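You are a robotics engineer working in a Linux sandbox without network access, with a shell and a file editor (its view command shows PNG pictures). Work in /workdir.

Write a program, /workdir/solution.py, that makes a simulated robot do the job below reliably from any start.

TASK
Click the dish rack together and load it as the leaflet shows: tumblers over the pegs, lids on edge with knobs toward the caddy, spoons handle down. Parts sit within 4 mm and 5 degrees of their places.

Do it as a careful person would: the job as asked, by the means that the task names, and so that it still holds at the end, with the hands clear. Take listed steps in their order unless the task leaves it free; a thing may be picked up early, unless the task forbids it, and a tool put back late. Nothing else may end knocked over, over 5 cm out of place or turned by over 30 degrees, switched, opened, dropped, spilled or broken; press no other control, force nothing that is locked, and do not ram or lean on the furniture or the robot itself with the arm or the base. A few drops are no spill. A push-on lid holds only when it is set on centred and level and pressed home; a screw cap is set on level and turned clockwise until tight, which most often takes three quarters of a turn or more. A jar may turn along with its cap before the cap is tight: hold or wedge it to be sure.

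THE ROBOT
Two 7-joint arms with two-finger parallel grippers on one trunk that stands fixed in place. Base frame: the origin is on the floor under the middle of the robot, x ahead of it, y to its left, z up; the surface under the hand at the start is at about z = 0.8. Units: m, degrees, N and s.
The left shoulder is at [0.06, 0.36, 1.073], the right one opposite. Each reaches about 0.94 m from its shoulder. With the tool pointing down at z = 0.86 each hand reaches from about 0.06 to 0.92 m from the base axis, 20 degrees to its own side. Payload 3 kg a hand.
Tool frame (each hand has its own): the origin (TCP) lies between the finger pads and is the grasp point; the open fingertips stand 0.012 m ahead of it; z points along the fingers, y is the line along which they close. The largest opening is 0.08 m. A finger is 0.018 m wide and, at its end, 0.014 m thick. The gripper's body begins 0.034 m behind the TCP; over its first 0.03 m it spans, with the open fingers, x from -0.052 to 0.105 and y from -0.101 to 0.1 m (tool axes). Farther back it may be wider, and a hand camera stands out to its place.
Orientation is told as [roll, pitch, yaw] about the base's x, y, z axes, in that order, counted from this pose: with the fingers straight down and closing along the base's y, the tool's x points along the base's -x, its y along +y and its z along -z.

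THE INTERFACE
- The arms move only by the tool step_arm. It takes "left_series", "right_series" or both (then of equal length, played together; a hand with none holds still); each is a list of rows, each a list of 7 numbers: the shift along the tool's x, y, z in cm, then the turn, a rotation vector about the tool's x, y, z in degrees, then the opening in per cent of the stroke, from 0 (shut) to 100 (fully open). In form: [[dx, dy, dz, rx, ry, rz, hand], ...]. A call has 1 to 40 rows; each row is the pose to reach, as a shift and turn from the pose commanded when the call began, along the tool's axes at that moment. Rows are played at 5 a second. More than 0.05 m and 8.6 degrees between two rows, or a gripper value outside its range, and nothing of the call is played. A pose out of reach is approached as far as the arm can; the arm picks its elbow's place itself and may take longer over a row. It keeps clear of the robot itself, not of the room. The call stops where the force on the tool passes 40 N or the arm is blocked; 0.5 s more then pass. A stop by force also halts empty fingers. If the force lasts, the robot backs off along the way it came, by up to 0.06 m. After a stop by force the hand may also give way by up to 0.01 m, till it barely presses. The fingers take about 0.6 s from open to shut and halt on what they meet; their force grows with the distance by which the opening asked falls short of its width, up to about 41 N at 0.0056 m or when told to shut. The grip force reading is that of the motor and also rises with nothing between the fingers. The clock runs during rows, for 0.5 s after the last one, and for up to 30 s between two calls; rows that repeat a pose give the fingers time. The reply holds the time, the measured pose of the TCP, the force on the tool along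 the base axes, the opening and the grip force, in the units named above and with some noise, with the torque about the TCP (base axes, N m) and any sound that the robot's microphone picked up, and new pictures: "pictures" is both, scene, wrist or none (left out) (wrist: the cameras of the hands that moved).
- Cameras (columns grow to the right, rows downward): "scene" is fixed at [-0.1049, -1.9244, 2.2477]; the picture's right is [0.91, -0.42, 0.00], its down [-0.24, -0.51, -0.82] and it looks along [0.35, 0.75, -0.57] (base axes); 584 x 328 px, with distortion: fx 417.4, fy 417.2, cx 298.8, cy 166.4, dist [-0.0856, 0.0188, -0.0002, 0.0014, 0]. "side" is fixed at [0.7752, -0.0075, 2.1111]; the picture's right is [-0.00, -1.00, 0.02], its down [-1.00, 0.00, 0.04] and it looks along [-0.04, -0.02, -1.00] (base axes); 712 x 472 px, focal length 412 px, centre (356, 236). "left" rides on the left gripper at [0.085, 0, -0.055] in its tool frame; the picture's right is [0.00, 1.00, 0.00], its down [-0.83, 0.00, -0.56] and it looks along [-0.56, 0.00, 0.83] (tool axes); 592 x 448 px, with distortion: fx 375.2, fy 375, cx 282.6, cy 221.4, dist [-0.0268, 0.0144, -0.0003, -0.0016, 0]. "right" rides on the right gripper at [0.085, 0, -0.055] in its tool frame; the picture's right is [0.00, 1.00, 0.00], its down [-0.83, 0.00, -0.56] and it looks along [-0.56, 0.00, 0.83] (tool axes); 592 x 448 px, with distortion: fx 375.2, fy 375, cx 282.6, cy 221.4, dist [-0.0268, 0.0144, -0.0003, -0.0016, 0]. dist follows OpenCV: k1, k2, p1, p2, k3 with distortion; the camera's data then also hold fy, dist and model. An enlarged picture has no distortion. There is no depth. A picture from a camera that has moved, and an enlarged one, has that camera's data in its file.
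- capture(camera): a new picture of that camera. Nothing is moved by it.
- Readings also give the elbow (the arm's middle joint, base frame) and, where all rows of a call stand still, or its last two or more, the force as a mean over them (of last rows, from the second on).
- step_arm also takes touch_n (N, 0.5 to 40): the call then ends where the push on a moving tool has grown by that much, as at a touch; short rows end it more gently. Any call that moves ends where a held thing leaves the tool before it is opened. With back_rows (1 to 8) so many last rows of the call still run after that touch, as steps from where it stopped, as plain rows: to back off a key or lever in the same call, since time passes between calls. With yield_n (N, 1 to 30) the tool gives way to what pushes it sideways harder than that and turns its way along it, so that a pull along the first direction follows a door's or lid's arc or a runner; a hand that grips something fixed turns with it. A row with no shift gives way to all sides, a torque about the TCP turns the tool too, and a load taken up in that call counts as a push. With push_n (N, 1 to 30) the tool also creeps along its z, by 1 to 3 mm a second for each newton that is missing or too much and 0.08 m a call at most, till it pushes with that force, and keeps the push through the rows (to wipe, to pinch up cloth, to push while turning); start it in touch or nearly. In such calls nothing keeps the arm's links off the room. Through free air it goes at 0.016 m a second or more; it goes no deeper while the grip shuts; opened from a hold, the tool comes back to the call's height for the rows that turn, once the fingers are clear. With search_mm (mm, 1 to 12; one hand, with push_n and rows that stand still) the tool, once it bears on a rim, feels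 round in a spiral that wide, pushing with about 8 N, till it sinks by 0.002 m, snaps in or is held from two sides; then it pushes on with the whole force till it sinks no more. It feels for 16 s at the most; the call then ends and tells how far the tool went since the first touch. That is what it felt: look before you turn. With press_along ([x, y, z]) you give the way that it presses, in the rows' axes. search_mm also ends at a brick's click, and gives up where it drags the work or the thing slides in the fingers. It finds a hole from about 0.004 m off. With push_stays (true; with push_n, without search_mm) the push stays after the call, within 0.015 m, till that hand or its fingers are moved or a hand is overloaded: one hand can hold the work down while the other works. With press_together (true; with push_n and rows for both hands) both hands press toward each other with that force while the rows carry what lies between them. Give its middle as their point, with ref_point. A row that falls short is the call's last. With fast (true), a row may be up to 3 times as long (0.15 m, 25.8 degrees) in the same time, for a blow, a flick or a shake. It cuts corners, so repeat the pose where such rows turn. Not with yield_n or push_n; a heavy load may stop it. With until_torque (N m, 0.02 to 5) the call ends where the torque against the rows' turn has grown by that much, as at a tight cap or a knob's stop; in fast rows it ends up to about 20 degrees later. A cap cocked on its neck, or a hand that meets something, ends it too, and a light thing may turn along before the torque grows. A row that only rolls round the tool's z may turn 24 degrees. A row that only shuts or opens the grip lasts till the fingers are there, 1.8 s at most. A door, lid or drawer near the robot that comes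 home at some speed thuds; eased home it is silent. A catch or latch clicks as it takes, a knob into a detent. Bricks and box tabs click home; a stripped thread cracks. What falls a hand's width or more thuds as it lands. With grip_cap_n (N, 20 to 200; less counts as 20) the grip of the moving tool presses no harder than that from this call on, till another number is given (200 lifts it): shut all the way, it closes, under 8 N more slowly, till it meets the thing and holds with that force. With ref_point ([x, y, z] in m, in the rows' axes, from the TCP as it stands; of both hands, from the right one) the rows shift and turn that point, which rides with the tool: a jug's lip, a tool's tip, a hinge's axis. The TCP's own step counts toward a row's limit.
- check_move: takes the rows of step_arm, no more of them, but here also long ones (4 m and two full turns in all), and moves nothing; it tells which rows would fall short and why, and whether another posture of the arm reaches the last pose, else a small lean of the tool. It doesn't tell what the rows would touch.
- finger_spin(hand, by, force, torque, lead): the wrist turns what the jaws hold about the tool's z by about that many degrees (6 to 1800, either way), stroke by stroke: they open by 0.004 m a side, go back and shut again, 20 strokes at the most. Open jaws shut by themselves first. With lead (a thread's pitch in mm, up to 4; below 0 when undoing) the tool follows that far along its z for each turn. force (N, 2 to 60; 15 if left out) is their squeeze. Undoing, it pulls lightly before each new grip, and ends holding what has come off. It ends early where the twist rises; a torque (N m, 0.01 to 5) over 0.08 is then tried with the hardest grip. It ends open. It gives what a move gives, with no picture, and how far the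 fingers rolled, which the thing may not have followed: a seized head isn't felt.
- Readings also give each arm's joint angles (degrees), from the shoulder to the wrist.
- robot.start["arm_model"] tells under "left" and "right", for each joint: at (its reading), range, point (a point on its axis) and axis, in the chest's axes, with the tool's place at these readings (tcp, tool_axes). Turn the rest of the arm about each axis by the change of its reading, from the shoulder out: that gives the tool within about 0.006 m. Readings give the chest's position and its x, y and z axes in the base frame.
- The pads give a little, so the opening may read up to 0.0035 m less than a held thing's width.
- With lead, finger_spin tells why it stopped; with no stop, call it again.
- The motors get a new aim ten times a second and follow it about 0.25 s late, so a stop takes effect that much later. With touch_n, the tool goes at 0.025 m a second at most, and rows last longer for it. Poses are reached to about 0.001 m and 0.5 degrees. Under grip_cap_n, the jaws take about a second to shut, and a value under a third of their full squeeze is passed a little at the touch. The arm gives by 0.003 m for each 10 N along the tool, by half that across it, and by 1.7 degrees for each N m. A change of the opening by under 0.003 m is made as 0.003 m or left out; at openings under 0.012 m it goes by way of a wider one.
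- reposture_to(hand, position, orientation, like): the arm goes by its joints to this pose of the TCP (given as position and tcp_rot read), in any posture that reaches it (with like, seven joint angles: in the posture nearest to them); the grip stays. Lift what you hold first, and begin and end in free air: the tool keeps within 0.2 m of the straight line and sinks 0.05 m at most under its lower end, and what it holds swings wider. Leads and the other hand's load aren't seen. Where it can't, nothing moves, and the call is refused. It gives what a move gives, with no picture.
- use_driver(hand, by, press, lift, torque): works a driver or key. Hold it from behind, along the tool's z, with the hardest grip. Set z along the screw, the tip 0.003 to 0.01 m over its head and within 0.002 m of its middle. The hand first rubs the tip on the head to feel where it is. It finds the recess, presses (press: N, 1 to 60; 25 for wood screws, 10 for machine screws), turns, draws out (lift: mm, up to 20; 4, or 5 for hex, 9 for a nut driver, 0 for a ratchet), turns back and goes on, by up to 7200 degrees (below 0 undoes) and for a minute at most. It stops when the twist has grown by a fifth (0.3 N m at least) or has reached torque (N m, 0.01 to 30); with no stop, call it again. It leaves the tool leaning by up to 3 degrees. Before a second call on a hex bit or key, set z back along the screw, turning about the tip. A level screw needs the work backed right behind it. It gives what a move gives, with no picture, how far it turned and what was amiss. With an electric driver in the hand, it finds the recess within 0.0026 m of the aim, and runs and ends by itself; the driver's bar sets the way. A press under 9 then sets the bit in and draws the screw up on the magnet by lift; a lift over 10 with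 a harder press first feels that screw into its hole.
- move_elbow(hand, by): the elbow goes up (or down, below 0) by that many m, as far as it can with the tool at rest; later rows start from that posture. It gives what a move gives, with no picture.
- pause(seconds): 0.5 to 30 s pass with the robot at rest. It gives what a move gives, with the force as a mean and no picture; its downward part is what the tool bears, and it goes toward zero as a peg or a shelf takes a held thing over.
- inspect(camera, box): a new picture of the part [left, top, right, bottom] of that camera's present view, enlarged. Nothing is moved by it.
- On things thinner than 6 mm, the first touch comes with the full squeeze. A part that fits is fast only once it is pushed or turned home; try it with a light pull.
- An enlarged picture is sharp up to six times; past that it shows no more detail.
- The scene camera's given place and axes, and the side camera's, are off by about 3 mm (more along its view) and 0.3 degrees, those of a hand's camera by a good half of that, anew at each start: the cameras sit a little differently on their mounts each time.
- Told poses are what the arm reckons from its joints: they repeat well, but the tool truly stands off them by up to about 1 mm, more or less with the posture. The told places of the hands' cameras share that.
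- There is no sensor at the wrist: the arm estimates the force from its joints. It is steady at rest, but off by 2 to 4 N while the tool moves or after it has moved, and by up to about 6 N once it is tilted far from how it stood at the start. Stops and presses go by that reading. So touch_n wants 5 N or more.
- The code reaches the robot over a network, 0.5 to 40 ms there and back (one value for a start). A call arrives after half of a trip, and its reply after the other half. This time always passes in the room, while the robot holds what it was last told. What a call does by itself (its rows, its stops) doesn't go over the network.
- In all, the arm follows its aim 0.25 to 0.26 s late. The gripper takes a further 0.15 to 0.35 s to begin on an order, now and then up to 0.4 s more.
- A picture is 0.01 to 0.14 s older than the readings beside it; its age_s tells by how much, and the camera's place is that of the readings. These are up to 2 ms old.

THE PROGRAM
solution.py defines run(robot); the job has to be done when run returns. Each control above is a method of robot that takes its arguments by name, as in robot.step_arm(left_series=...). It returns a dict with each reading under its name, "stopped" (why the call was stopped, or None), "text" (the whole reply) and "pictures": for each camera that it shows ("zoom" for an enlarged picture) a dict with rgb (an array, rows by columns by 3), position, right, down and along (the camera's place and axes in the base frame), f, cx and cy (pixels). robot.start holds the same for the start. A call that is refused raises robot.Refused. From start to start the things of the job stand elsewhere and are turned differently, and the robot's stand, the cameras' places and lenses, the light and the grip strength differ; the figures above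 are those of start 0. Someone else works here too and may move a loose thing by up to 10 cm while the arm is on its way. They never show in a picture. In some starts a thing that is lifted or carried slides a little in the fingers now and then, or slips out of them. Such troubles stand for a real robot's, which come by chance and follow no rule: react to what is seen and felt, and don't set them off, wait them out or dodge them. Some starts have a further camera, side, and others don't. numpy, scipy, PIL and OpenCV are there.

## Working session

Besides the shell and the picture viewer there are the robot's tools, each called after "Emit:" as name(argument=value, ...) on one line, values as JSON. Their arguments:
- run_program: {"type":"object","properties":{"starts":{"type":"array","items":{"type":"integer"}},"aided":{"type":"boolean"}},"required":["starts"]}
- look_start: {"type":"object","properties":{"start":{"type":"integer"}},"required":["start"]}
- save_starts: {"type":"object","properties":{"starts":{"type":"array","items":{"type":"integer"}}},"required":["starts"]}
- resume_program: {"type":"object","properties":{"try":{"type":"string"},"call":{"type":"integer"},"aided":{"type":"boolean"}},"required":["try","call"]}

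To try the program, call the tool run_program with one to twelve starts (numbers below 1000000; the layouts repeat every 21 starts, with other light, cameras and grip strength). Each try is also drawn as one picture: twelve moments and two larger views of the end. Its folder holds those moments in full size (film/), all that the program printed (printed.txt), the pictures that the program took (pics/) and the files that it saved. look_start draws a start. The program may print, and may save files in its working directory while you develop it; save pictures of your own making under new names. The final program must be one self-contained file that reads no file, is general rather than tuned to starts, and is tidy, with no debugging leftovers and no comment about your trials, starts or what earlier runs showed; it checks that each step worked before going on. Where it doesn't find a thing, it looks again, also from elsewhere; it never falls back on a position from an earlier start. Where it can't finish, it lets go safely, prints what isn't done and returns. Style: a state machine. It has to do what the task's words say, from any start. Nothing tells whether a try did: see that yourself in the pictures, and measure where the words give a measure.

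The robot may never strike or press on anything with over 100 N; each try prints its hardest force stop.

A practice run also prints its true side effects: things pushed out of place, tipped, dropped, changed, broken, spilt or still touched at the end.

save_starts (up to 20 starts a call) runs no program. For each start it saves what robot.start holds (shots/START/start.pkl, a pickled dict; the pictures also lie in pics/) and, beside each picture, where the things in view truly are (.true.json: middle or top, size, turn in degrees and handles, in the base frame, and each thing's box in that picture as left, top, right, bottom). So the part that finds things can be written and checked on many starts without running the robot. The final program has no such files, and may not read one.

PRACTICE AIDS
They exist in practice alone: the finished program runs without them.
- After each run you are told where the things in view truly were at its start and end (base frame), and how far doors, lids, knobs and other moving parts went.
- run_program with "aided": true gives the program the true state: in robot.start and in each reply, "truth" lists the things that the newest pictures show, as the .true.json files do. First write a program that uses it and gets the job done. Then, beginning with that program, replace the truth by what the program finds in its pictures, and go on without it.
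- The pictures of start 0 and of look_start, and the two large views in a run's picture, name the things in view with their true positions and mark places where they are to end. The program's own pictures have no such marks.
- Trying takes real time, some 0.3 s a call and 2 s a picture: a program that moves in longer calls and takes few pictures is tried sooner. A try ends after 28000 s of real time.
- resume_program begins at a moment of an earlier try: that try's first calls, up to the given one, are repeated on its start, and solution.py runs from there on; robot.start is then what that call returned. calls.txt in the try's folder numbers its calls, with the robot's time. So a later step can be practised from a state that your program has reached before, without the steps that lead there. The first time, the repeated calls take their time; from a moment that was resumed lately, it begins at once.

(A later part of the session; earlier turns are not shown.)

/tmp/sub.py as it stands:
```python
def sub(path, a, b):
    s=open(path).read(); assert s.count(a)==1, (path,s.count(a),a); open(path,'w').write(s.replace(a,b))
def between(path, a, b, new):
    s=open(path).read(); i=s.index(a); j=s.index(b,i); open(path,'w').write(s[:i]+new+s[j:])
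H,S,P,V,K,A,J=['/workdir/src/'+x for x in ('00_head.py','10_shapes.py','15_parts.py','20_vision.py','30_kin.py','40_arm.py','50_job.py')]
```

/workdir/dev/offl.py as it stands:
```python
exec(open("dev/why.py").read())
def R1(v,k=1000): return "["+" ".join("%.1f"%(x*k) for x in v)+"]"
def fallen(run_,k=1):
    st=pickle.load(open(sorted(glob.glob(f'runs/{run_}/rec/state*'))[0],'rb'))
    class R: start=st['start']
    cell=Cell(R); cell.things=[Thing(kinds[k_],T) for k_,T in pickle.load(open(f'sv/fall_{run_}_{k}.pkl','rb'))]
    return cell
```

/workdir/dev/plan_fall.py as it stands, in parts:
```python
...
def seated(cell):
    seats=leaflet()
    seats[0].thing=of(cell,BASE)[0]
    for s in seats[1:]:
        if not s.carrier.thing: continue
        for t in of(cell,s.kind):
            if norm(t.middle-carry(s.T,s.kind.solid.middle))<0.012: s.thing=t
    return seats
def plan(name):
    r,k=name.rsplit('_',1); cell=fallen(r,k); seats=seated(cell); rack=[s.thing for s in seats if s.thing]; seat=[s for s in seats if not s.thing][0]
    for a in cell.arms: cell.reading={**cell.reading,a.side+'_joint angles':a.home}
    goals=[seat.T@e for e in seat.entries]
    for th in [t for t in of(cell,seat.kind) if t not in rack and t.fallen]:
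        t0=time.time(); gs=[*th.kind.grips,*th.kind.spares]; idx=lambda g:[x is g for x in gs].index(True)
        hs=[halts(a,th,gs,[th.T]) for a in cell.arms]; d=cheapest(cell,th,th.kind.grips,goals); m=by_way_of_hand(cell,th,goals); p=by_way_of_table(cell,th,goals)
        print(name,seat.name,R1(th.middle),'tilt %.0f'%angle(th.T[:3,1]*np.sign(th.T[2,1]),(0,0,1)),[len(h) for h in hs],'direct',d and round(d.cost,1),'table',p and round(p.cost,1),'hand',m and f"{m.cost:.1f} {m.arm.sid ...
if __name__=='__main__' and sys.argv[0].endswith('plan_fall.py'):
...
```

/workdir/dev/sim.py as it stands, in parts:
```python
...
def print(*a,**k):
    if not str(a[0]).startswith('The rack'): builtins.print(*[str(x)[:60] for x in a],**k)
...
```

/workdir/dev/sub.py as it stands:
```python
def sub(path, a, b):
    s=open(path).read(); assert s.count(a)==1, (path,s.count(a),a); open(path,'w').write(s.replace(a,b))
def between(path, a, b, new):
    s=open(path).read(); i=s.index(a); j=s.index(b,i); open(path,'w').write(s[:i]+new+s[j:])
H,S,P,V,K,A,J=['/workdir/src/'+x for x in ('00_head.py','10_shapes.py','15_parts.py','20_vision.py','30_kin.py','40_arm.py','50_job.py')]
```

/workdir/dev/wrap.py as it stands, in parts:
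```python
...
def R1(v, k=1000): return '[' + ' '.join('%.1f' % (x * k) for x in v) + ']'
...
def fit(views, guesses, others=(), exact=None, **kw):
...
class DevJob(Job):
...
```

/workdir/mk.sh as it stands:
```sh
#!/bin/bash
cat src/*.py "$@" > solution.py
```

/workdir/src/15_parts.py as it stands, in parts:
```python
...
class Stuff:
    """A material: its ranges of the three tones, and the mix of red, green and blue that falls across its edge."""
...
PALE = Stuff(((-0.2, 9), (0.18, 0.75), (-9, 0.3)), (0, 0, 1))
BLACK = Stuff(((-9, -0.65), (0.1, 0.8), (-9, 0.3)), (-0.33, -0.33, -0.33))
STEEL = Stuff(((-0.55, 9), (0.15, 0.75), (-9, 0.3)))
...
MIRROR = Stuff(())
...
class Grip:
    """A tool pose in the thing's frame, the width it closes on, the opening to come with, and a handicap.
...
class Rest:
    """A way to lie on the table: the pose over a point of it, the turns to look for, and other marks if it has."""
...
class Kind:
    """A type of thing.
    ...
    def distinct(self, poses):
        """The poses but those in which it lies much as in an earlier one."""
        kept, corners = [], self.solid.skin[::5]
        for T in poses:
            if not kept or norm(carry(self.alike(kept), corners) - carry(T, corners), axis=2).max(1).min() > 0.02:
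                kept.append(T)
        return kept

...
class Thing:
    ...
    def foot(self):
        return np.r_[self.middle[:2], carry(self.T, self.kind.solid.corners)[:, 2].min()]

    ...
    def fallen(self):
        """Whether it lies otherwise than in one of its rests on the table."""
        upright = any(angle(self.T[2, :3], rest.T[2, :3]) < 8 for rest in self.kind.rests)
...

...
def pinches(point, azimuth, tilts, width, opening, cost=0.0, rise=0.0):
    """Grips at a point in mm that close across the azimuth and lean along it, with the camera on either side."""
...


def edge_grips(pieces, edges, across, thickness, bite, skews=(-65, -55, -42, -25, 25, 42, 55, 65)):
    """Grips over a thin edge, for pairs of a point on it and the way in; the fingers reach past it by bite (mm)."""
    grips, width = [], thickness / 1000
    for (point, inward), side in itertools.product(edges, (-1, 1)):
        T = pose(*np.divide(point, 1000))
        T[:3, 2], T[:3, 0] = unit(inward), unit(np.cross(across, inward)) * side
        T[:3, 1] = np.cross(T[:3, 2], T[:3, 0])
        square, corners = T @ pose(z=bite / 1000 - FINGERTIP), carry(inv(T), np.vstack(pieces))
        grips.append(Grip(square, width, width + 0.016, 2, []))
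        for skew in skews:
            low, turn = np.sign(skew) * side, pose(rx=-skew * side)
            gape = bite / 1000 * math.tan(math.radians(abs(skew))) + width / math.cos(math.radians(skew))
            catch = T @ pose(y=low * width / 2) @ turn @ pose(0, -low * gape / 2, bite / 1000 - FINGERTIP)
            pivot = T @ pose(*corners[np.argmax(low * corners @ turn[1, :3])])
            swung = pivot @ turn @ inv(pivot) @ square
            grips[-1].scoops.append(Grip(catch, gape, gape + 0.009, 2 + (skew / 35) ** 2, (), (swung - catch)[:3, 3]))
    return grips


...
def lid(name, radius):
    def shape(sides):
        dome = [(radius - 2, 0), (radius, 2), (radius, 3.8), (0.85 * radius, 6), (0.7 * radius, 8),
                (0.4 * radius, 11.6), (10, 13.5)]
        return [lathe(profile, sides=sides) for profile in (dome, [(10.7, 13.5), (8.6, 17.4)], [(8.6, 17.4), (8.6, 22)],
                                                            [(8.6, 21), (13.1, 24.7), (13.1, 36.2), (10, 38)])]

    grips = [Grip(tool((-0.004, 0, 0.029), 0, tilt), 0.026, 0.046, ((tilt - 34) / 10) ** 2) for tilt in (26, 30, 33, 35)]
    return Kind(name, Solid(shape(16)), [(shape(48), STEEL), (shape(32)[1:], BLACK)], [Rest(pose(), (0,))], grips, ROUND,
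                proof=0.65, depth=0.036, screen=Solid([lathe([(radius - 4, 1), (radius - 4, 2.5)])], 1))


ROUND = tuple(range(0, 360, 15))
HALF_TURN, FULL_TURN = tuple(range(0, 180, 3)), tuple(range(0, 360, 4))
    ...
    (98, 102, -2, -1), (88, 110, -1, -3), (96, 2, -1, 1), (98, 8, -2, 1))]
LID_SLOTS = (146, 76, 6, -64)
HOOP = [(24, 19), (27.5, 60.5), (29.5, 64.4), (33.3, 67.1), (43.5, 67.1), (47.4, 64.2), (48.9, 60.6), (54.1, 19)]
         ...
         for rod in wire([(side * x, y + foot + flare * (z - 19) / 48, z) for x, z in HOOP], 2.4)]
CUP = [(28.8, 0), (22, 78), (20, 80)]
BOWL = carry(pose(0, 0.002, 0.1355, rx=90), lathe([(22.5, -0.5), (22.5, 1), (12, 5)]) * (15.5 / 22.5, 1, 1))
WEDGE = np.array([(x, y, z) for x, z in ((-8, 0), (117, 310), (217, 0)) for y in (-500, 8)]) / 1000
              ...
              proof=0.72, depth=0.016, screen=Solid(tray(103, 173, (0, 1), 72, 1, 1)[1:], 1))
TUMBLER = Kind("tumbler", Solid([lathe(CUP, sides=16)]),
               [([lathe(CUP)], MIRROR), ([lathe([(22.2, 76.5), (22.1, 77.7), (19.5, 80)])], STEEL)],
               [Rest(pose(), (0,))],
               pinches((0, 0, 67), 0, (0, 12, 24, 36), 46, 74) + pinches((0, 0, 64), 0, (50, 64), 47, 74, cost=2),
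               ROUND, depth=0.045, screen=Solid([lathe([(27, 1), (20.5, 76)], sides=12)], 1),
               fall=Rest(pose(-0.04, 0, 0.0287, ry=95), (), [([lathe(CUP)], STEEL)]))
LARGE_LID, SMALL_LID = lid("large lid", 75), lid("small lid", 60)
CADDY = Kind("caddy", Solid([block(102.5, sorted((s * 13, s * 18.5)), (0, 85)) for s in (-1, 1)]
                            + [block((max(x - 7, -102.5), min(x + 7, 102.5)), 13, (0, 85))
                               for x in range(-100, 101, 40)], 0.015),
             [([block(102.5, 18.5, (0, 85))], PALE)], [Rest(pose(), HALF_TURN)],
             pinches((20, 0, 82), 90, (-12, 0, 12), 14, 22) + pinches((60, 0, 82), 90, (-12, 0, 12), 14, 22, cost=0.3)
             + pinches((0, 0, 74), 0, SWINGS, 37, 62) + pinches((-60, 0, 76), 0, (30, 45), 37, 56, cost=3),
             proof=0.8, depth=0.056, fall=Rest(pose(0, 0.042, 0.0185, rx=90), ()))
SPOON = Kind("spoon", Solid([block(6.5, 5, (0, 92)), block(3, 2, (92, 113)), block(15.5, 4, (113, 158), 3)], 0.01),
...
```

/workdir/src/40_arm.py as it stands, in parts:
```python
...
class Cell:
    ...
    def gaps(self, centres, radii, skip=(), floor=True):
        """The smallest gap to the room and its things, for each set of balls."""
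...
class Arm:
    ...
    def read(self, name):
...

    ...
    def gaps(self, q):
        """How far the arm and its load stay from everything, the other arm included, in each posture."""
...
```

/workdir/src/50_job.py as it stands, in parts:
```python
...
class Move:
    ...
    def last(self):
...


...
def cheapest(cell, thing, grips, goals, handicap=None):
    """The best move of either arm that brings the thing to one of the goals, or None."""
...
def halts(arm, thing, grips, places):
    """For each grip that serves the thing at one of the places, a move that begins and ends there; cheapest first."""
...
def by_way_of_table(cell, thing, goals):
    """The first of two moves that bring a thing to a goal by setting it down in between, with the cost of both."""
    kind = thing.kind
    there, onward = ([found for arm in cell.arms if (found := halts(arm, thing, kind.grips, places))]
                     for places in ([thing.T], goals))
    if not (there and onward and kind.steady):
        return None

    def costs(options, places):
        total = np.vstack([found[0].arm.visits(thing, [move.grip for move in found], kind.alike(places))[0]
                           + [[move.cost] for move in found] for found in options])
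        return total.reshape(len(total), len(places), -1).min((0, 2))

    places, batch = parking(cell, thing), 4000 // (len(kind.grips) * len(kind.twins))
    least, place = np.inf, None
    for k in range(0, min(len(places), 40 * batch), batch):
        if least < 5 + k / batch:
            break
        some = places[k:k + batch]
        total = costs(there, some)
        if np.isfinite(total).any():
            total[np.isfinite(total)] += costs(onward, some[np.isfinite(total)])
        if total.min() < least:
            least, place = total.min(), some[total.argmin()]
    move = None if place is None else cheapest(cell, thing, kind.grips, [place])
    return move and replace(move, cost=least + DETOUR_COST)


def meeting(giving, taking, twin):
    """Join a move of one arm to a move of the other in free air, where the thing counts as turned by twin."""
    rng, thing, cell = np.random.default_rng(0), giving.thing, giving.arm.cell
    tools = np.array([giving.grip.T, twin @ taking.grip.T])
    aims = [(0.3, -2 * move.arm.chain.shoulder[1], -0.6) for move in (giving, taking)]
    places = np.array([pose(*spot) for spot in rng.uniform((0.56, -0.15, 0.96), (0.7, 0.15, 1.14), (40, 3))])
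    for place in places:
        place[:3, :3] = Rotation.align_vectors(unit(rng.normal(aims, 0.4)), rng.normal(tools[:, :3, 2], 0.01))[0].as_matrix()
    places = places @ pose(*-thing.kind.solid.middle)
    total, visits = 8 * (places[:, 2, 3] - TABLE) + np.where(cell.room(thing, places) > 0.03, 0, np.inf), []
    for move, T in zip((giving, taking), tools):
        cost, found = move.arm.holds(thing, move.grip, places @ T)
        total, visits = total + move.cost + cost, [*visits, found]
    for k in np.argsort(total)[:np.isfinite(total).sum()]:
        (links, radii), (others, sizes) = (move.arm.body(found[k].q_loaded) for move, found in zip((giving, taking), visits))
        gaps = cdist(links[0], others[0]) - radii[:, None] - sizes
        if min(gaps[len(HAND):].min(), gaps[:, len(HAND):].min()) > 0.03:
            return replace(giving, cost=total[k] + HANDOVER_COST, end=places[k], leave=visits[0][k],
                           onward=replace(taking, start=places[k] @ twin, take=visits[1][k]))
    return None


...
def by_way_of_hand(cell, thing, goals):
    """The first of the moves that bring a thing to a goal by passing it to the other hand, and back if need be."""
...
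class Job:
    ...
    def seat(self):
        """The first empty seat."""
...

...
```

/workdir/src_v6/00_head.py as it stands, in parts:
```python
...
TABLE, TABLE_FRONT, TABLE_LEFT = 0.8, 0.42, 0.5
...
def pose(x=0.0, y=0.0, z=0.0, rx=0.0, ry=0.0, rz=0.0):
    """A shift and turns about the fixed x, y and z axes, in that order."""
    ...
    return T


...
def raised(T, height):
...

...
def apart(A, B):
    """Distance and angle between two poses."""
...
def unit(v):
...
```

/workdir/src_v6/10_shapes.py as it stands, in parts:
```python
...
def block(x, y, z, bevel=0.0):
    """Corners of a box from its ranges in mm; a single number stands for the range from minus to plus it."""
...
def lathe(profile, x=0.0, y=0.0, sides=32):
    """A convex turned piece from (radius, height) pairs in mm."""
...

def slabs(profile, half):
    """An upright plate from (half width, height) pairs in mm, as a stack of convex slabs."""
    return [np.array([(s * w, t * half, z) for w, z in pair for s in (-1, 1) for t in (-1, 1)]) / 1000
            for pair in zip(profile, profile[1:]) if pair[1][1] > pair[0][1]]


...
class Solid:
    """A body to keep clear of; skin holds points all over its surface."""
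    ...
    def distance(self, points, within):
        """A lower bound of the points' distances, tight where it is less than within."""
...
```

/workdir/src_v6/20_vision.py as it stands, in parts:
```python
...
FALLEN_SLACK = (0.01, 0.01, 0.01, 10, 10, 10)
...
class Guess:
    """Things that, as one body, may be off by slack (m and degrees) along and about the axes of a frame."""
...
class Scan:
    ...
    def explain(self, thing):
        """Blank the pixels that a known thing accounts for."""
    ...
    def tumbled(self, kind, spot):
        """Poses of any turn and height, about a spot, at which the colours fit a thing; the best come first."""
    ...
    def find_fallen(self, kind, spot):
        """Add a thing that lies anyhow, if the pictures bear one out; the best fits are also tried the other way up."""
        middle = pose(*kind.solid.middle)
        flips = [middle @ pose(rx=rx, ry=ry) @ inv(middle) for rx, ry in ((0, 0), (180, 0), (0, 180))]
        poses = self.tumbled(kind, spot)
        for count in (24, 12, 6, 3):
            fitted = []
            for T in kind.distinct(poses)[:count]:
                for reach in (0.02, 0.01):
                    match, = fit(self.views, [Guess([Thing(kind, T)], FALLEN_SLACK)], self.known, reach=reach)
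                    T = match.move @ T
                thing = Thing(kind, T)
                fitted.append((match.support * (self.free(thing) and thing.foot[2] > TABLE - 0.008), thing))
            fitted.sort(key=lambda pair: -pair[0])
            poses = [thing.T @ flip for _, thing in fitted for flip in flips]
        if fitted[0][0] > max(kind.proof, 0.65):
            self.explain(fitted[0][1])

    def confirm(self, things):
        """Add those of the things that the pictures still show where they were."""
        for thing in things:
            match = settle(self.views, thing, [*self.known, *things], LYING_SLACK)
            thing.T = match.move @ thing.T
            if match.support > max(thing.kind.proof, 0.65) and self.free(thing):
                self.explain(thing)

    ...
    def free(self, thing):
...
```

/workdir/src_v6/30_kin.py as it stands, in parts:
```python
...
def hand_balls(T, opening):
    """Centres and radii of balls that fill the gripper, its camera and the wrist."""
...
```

View /workdir/v/c.png

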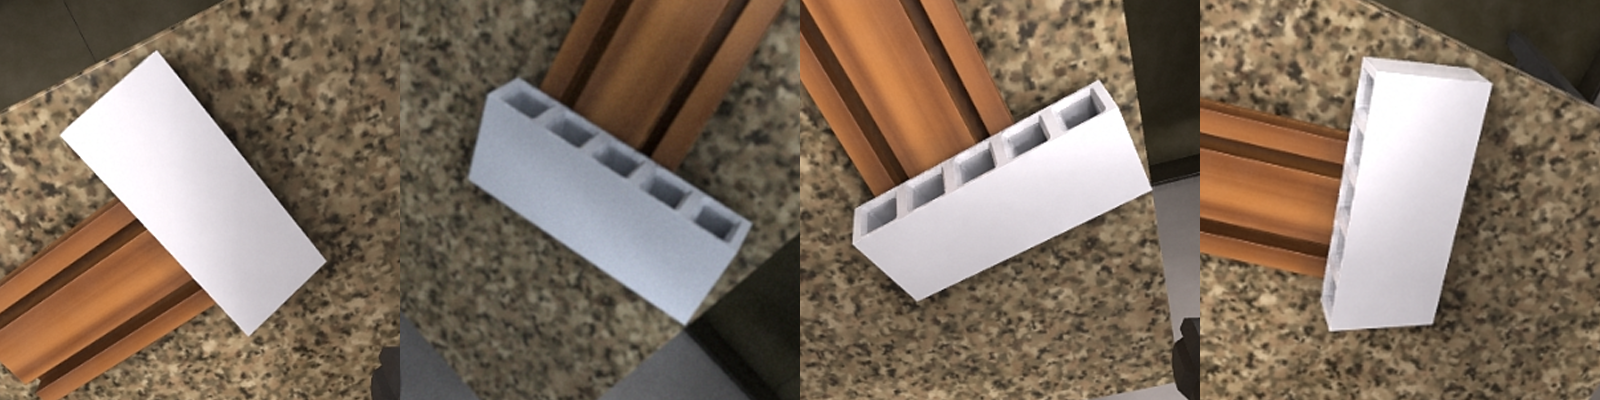

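```bash
cd /workdir && export OMP_NUM_THREADS=1 && cat > /tmp/ed3.py <<'EOF'
exec(open('/workdir/dev/sub.py').read())
between(V, '''        middle = pose(*kind.solid.middle)
        flips''', '''    def confirm(self''', '''        middle, looks = pose(*kind.solid.middle), replace(kind, marks=kind.fall and kind.fall.marks or kind.marks)
        flips = [middle @ pose(rx=rx, ry=ry) @ inv(middle) for rx, ry in ((0, 0), (180, 0), (0, 180))]
        poses = self.tumbled(kind, spot)
        for count in (24, 12, 6, 3):
            fitted = []
            for T in kind.distinct(poses)[:count]:
                for reach in (0.02, 0.01):
                    match, = fit(self.views, [Guess([Thing(looks, T)], FALLEN_SLACK)], self.known, reach=reach)
                    T = match.move @ T
                thing = Thing(kind, T)
                fitted.append((match.support * (self.free(thing) and thing.foot[2] > TABLE - 0.008), thing))
            fitted.sort(key=lambda pair: -pair[0])
            poses = [thing.T @ flip for _, thing in fitted for flip in flips]
        if fitted[0][0] > 0.65:
            self.explain(fitted[0][1])

''')
sub(P, '''            grips[-1].scoops.append(Grip(catch, gape, gape + 0.009, 2 + (skew / 35) ** 2, (), (swung - catch)[:3, 3]))
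''', '''            if gape < 0.071:
                grips[-1].scoops.append(Grip(catch, gape, gape + 0.009, 2 + (skew / 30) ** 2, (), (swung - catch)[:3, 3]))
''')
sub(P, '''    return Kind(name, Solid(shape(16)), [(shape(48), STEEL), (shape(32)[1:], BLACK)], [Rest(pose(), (0,))], grips, ROUND,
                proof=0.65, depth=0.036, screen=Solid([lathe([(radius - 4, 1), (radius - 4, 2.5)])], 1))''',
'''    return Kind(name, Solid(shape(16)), [(shape(48), STEEL), (shape(32)[1:], BLACK)], [Rest(pose(), (0,))], grips, ROUND,
                proof=0.65, depth=0.036, screen=Solid([lathe([(radius - 4, 1), (radius - 4, 2.5)])], 1),
                fall=Rest(pose(), (), [(shape(48), STEEL), (shape(32)[1:], Stuff((), BLACK.edge))]),
                spares=edge_grips(shape(16), [((radius, 0, 2.5), (-1, 0, 0.06))], (0.06, 0, 1), 5, 14))''')
between(P, 'TUMBLER = Kind(', 'LARGE_LID, SMALL_LID', '''TUMBLER = Kind("tumbler", Solid(hollow(CUP, 2.5)), [([lathe(CUP)], MIRROR), ([lathe(CUP_FOOT)], STEEL)],
               [Rest(pose(), (0,))],
               pinches((0, 0, 67), 0, (0, 12, 24, 36), 46, 74) + pinches((0, 0, 64), 0, (50, 64), 47, 74, cost=2),
               ROUND, depth=0.045, screen=Solid([lathe([(27, 1), (20.5, 76)], sides=12)], 1),
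               fall=Rest(pose(-0.04, 0, 0.0287, ry=95), (), [([lathe(CUP)], STEEL), ([lathe(CUP_FOOT)], MIRROR)]),
               spares=[replace(grip, cost=2) for z, tilts in ((28, (65, 90, 115)), (14, (140, 160, 180)))
                       for grip in pinches((0, 0, z), 0, tilts, 57.6 - 0.175 * z, 74)]
               + edge_grips([lathe(CUP)], [((27.5, 0, 0), (-0.087, 0, 1))], (1, 0, 0.087), 2.5, 16))
''')
sub(P, '''CUP = [(28.8, 0), (22, 78), (20, 80)]
''', '''CUP, CUP_FOOT = [(28.8, 0), (22, 78), (20, 80)], [(22.2, 76.5), (22.1, 77.7), (19.5, 80)]
CRATE = block(102.5, 18.5, (0, 85))
''')
sub(S, '''def slabs(profile, half):''', '''def hollow(profile, wall, sides=12):
    """A turned cup, open at the first of its (radius, height) pairs, as its bottom and the staves of its wall."""
    rings = lathe([(r - inset, z) for r, z in profile[:2] for inset in (0, wall)], sides=sides).reshape(4, sides, 3)
    return [lathe(profile[1:], sides=sides)] + [rings[:, [k - 1, k]].reshape(-1, 3) for k in range(sides)]


def slabs(profile, half):''')
sub(P, '''             [([block(102.5, 18.5, (0, 85))], PALE)], [Rest(pose(), HALF_TURN)],''', '''             [([CRATE], PALE)], [Rest(pose(), HALF_TURN)],''')
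sub(P, '''             proof=0.8, depth=0.056, fall=Rest(pose(0, 0.042, 0.0185, rx=90), ()))''', '''             proof=0.8, depth=0.056, screen=Solid([block(101, 17, (2, 83))], 1),
             fall=Rest(pose(0, 0.042, 0.0185, rx=90), (),
                       [([CRATE], PALE), ([block((x - 15, x + 15), 15, (84, 85)) for x in range(-80, 81, 40)], MIRROR)]),
             spares=edge_grips([CRATE], [((x, 15.75, 85), (0, 0, -1)) for x in (-40, 0, 40)], (0, 1, 0), 5.5, 13)
             + edge_grips([CRATE], CADDY_HOLDS, (0, 1, 0), 37, 18))''')
sub(P, '''LID_SLOTS =''', '''CADDY_HOLDS = [((x, 0, z), (dx, 0, dz)) for x, z, dx, dz in (
    (0, 0, 0, 1), (60, 0, 0, 1), (60, 85, 0, -1), (102.5, 42, -1, 0), (96, 78, -1, -1), (96, 7, -1, 1))]
LID_SLOTS =''')
EOF
python /tmp/ed3.py && cat > /tmp/p3.py <<'EOF'
exec(open("dev/plan_fall.py").read())
plan('031_start7_3'); plan('031_start19_1')
# synthetic poses
cell=fallen('031_start19','1'); seats=seated(cell); rack=[s.thing for s in seats if s.thing]
def test(kind,T,seat,label):
    for a in cell.arms: cell.reading={**cell.reading,a.side+'_joint angles':a.home}
    th=Thing(kind,T); th.T=raised(T,TABLE-th.foot[2]); keep=cell.things; cell.things=[t for t in keep if not (t.kind is kind and t not in rack) and t is not seat.thing]+[th]
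    goals=[seat.T@e for e in seat.entries]; t0=time.time(); gs=[*th.kind.grips,*th.kind.spares]; idx=lambda g:[x is g for x in gs].index(True)
    hs=[halts(a,th,gs,[th.T]) for a in cell.arms]; d=cheapest(cell,th,th.kind.grips,goals); m=by_way_of_hand(cell,th,goals); p=by_way_of_table(cell,th,goals)
    print(label,[[idx(x.grip) for x in h][:6] for h in hs],'direct',d and round(d.cost,1),'table',p and round(p.cost,1),'hand',m and f"{m.cost:.1f} {m.arm.side[0]}{idx(m.grip)}->{idx(m.onward.grip)}->{m.onward.onward and idx(m.last.grip)} sc{apart(m.take.grip.T,m.grip.T)[1]:.0f}",'%.0fs'%(time.time()-t0),flush=True); cell.things=keep
S={s.name:s for s in seats}
for yaw in (0,90,180,270): test(CADDY,pose(0.75,0.3,0.8,rx=90,rz=yaw),S['caddy'],f'caddy side {yaw}')
test(CADDY,pose(0.75,0.3,0.8,rx=180),S['caddy'],'caddy upside down')
for yaw in (0,120,240): test(LARGE_LID,pose(0.7,-0.5,0.8,rx=180-27,rz=yaw),S['lid 2'],f'lid tilted {yaw}')
test(LARGE_LID,pose(0.7,-0.5,0.8,rx=180),S['lid 2'],'lid on knob')
test(SMALL_LID,pose(0.7,-0.5,0.8,rx=180),S['lid 4'],'small lid on knob')
cell=fallen('031_start7','3'); seats=seated(cell); rack=[s.thing for s in seats if s.thing]; S={s.name:s for s in seats}
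for yaw in (0,90,180,270): test(TUMBLER,pose(0.7,-0.5,0.8,ry=95,rz=yaw),S['tumbler 6'],f'tumbler side {yaw}')
test(TUMBLER,pose(0.7,-0.5,0.8,rx=180),S['tumbler 6'],'tumbler mouth up')
EOF
python /tmp/p3.py
```

```text
031_start7_3 tumbler 6 [749.9 -296.3 824.7] tilt 90 [0, 1] direct None table None hand 14.0 r24->6->None sc55 [672.3 127.1 1007.9] 1s
031_start19_1 caddy [555.8 398.6 829.7] tilt 19 [9, 3] direct 4.1 table 4.6 hand 16.6 r10->38->1 sc0 [587.9 132.6 1025.7] 6s
caddy side 0 [[], []] direct None table None hand None 0s
caddy side 90 [[], []] direct None table None hand None 0s
caddy side 180 [[30, 28, 26, 29, 31, 27], []] direct None table None hand None 0s
caddy side 270 [[], []] direct None table None hand None 0s
caddy upside down [[35, 33, 32, 34, 42, 43], []] direct None table None hand 8.8 l33->1->None sc0 3s
lid tilted 0 [[], [4, 5]] direct None table None hand None 0s
lid tilted 120 [[], [4, 5]] direct None table None hand None 0s
lid tilted 240 [[], [5, 4]] direct None table None hand None 0s
lid on knob [[], [4, 5]] direct None table None hand None 0s
small lid on knob [[], [4, 5]] direct None table None hand 22.3 r4->4->3 sc55 1s
tumbler side 0 [[], [25, 14, 24, 15]] direct None table None hand 11.6 r14->6->None sc0 2s
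tumbler side 90 [[], [14, 15, 19, 25, 24]] direct None table None hand 11.2 r14->6->None sc0 3s
tumbler side 180 [[], [25, 24, 11, 8, 10]] direct None table 10.9 hand 12.0 r25->6->None sc55 5s
tumbler side 270 [[], [15, 14, 24, 25]] direct None table None hand 10.6 r15->6->None sc0 2s
tumbler mouth up [[], [24, 22, 23, 25, 20, 21]] direct None table None hand 10.2 r18->6->None sc0 4s
```

```bash
cd /workdir && export OMP_NUM_THREADS=1 && cat > /tmp/p4.py <<'EOF'
exec(open("dev/plan_fall.py").read())
def swept(grip, twin):
    centres, radii = hand_balls(np.array([twin @ grip.T @ pose(z=-back) for back in (0, 0.04)]), grip.opening)
    return centres.reshape(-1, 3), np.tile(radii, 2)
for kind in (LARGE_LID,SMALL_LID):
  for a in kind.spares:
    own,radii=swept(a,pose())
    print(kind.name,[int(1000*(cdist(own, swept(kind.grips[3], pose(rz=turn))[0]) - radii[:, None] - radii).min()) for turn in kind.twins])
for g in CADDY.spares[2:4]:
    for c in [g,*g.scoops]:
        cs,r=hand_balls(c.T[None],c.opening); d=CADDY.solid.distance(cs[0],0.06)-r; print(round(apart(c.T,g.T)[1]),R1(c.T[:3,2],1),'%.1f'%(d.min()*1000),d.argmin(),'%.0f'%(c.opening*1000))
for t in (25,35,45):
    for z in (82,86,88,90):
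        c=pinches((20,0,z),90,(t,),14,22)[0]; cs,r=hand_balls(c.T[None],c.opening); d=CADDY.solid.distance(cs[0],0.06)-r; print(t,z,'%.1f'%(d.min()*1000),d.argmin(),end=' | ')
EOF
python /tmp/p4.py
```

```text
large lid [58, 51, 43, 35, 29, 25, 11, 4, -4, -1, 5, -9, -33, -9, 12, -1, -4, 4, 11, 25, 29, 35, 43, 51]
large lid [58, 51, 43, 35, 29, 25, 11, 4, -4, -1, 14, -9, -33, -9, 5, -1, -4, 4, 11, 25, 29, 35, 43, 51]
small lid [44, 37, 30, 21, 14, 10, -2, -10, -15, -13, -2, -10, -35, -10, 1, -13, -15, -10, -2, 10, 14, 21, 30, 37]
small lid [44, 37, 30, 21, 14, 10, -2, -10, -15, -13, 1, -10, -35, -10, -2, -13, -15, -10, -2, 10, 14, 21, 30, 37]
0 [0.0 0.0 -1.0] 4.0 0 22
65 [0.0 -0.9 -0.4] 3.5 14 50
55 [0.0 -0.8 -0.6] 2.8 1 37
42 [0.0 -0.7 -0.7] 2.1 1 28
25 [0.0 -0.4 -0.9] 3.6 1 21
25 [0.0 0.4 -0.9] -6.7 12 21
42 [0.0 0.7 -0.7] -9.2 12 28
55 [0.0 0.8 -0.6] -7.5 12 37
65 [0.0 0.9 -0.4] -7.3 12 50
0 [0.0 0.0 -1.0] 4.0 14 22
65 [0.0 -0.9 -0.4] 3.5 0 50
55 [0.0 -0.8 -0.6] 2.8 15 37
42 [0.0 -0.7 -0.7] 2.1 15 28
25 [0.0 -0.4 -0.9] 3.6 15 21
25 [0.0 0.4 -0.9] -6.7 26 21
42 [0.0 0.7 -0.7] -9.2 26 28
55 [0.0 0.8 -0.6] -7.5 26 37
65 [0.0 0.9 -0.4] -7.3 26 50
25 82 0.6 8 | 25 86 1.4 0 | 25 88 1.4 0 | 25 90 1.4 0 | 35 82 -0.4 8 | 35 86 0.7 0 | 35 88 0.7 0 | 35 90 0.7 0 | 45 82 -1.2 8 | 45 86 -0.5 8 | 45 88 0.2 0 | 45 90 0.2 0 | 
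```

```bash
cd /workdir && export OMP_NUM_THREADS=1 && cat > /tmp/ed4.py <<'EOF'
exec(open('/workdir/dev/sub.py').read())
between(J, '''    places = np.array([pose(*spot) for spot in rng.uniform''', '''    for move, T in zip((giving, taking), tools):''', '''    spots = rng.uniform((0.52, -0.25, 0.96), (0.72, 0.3, 1.26), (300, 3))
    spots = spots[cell.gaps(spots[:, None], 0.09, [thing]) > 0.03][:48]
    places = np.array([pose(*spot) for spot in spots])
    for place in places:
        aimed = Rotation.align_vectors(unit(rng.normal(aims, 0.4)), rng.normal(tools[:, :3, 2], 0.01))
        place[:3, :3] = aimed[0].as_matrix()
    places = places @ pose(*-thing.kind.solid.middle)
    total, visits = 8 * (spots[:, 2] - TABLE) + 30 * np.maximum(0.62 - spots[:, 0], 0), []
''')
between(J, '''    kind = thing.kind
    there, onward = (''', '''    if not (there and onward''', '''    kind = thing.kind
    grips = [*kind.grips, *(kind.spares if thing.fallen else ())]
    there, onward = ([found for arm in cell.arms if (found := halts(arm, thing, *end))]
                     for end in ((grips, [thing.T]), (kind.grips, goals)))
''')
sub(J, 'else cheapest(cell, thing, kind.grips, [place])', 'else cheapest(cell, thing, grips, [place])')
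sub(P, 'for x in (-40, 0, 40)], (0, 1, 0), 5.5, 13)', 'for x in range(-80, 81, 40)], (0, 1, 0), 5.5, 13)')
EOF
python /tmp/ed4.py; sed -i "s/^plan('031_start7_3'); plan('031_start19_1')//; s/pose(0.75,0.3,0.8,rx=90,rz=yaw)/pose(0.78,0.35,0.8,rx=90,rz=yaw)/; s/(0,90,180,270): test(CADDY/range(0,360,45): test(CADDY/" /tmp/p3.py; python /tmp/p3.py
```

```text
caddy side 0 [[29, 28, 27, 26, 31, 30], []] direct None table 8.4 hand None 5s
caddy side 45 [[], []] direct None table None hand None 0s
caddy side 90 [[], []] direct None table None hand None 0s
caddy side 135 [[34], []] direct None table 9.9 hand None 3s
caddy side 180 [[34, 32, 30, 28, 33, 31], []] direct None table 8.5 hand None 6s
caddy side 225 [[28, 30, 32, 26, 29, 27], []] direct None table 7.7 hand None 6s
caddy side 270 [[27, 26, 29, 31, 33, 28], []] direct None table 8.6 hand None 8s
caddy side 315 [[35, 33, 31, 29, 34, 30], []] direct None table 8.0 hand None 6s
caddy upside down [[39, 37, 36, 38, 46, 47], []] direct None table None hand 10.1 l39->1->None sc0 5s
lid tilted 0 [[], [4, 5]] direct None table None hand None 1s
lid tilted 120 [[], [4, 5]] direct None table None hand None 1s
lid tilted 240 [[], [5, 4]] direct None table None hand None 1s
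lid on knob [[], [4, 5]] direct None table None hand None 1s
small lid on knob [[], [4, 5]] direct None table None hand 23.6 r4->4->3 sc55 2s
tumbler side 0 [[], [25, 14, 24, 15]] direct None table None hand 12.3 r25->6->None sc42 3s
tumbler side 90 [[], [14, 15, 19, 25, 24]] direct None table None hand 12.0 r14->6->None sc0 4s
tumbler side 180 [[], [25, 24, 11, 8, 10]] direct None table 10.9 hand 12.6 r25->6->None sc55 5s
tumbler side 270 [[], [15, 14, 24, 25]] direct None table None hand 11.4 r14->6->None sc0 3s
tumbler mouth up [[], [24, 22, 23, 25, 20, 21]] direct None table None hand 10.8 r25->6->None sc0 5s
```

```bash
cd /workdir && export OMP_NUM_THREADS=1 && python - <<'EOF'
s=open('/tmp/p3.py').read()
i=s.index("for yaw in range(0,360,45): test(CADDY"); j=s.index("for yaw in (0,120,240)"); k=s.index("test(SMALL_LID")
open('/tmp/p5.py','w').write(s[:i]+"cell.things=[t for t in cell.things if t.kind is not SMALL_LID]\n"+s[j:k])
EOF
python /tmp/p5.py
cat >> dev/drop.py <<'EOF'
SKIP = lambda job: ()
DevJob.seat = property(lambda s: next((x for x in s.seats if not x.thing and not (s.surveys and x.name in SKIP(s))), None))
EOF
cat > dev/e25.py <<'EOF'
DROPS = lambda rng: [('end panel 1', 'end panel 2')[rng.integers(2)]]
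STOP_AFTER = 5; STOP_SEAT = 'tumbler 1'
EOF
./mk.sh dev/wrap.py dev/drop.py dev/e25.py
```

```text
lid tilted 0 [[], [4, 5]] direct None table None hand 20.1 r4->4->3 sc25 2s
lid tilted 120 [[], [4, 5]] direct None table None hand 20.8 r4->4->3 sc42 2s
lid tilted 240 [[], [5, 4]] direct None table None hand 20.3 r5->4->3 sc25 3s
lid on knob [[], [4, 5]] direct None table None hand 21.9 r4->4->3 sc55 3s
```

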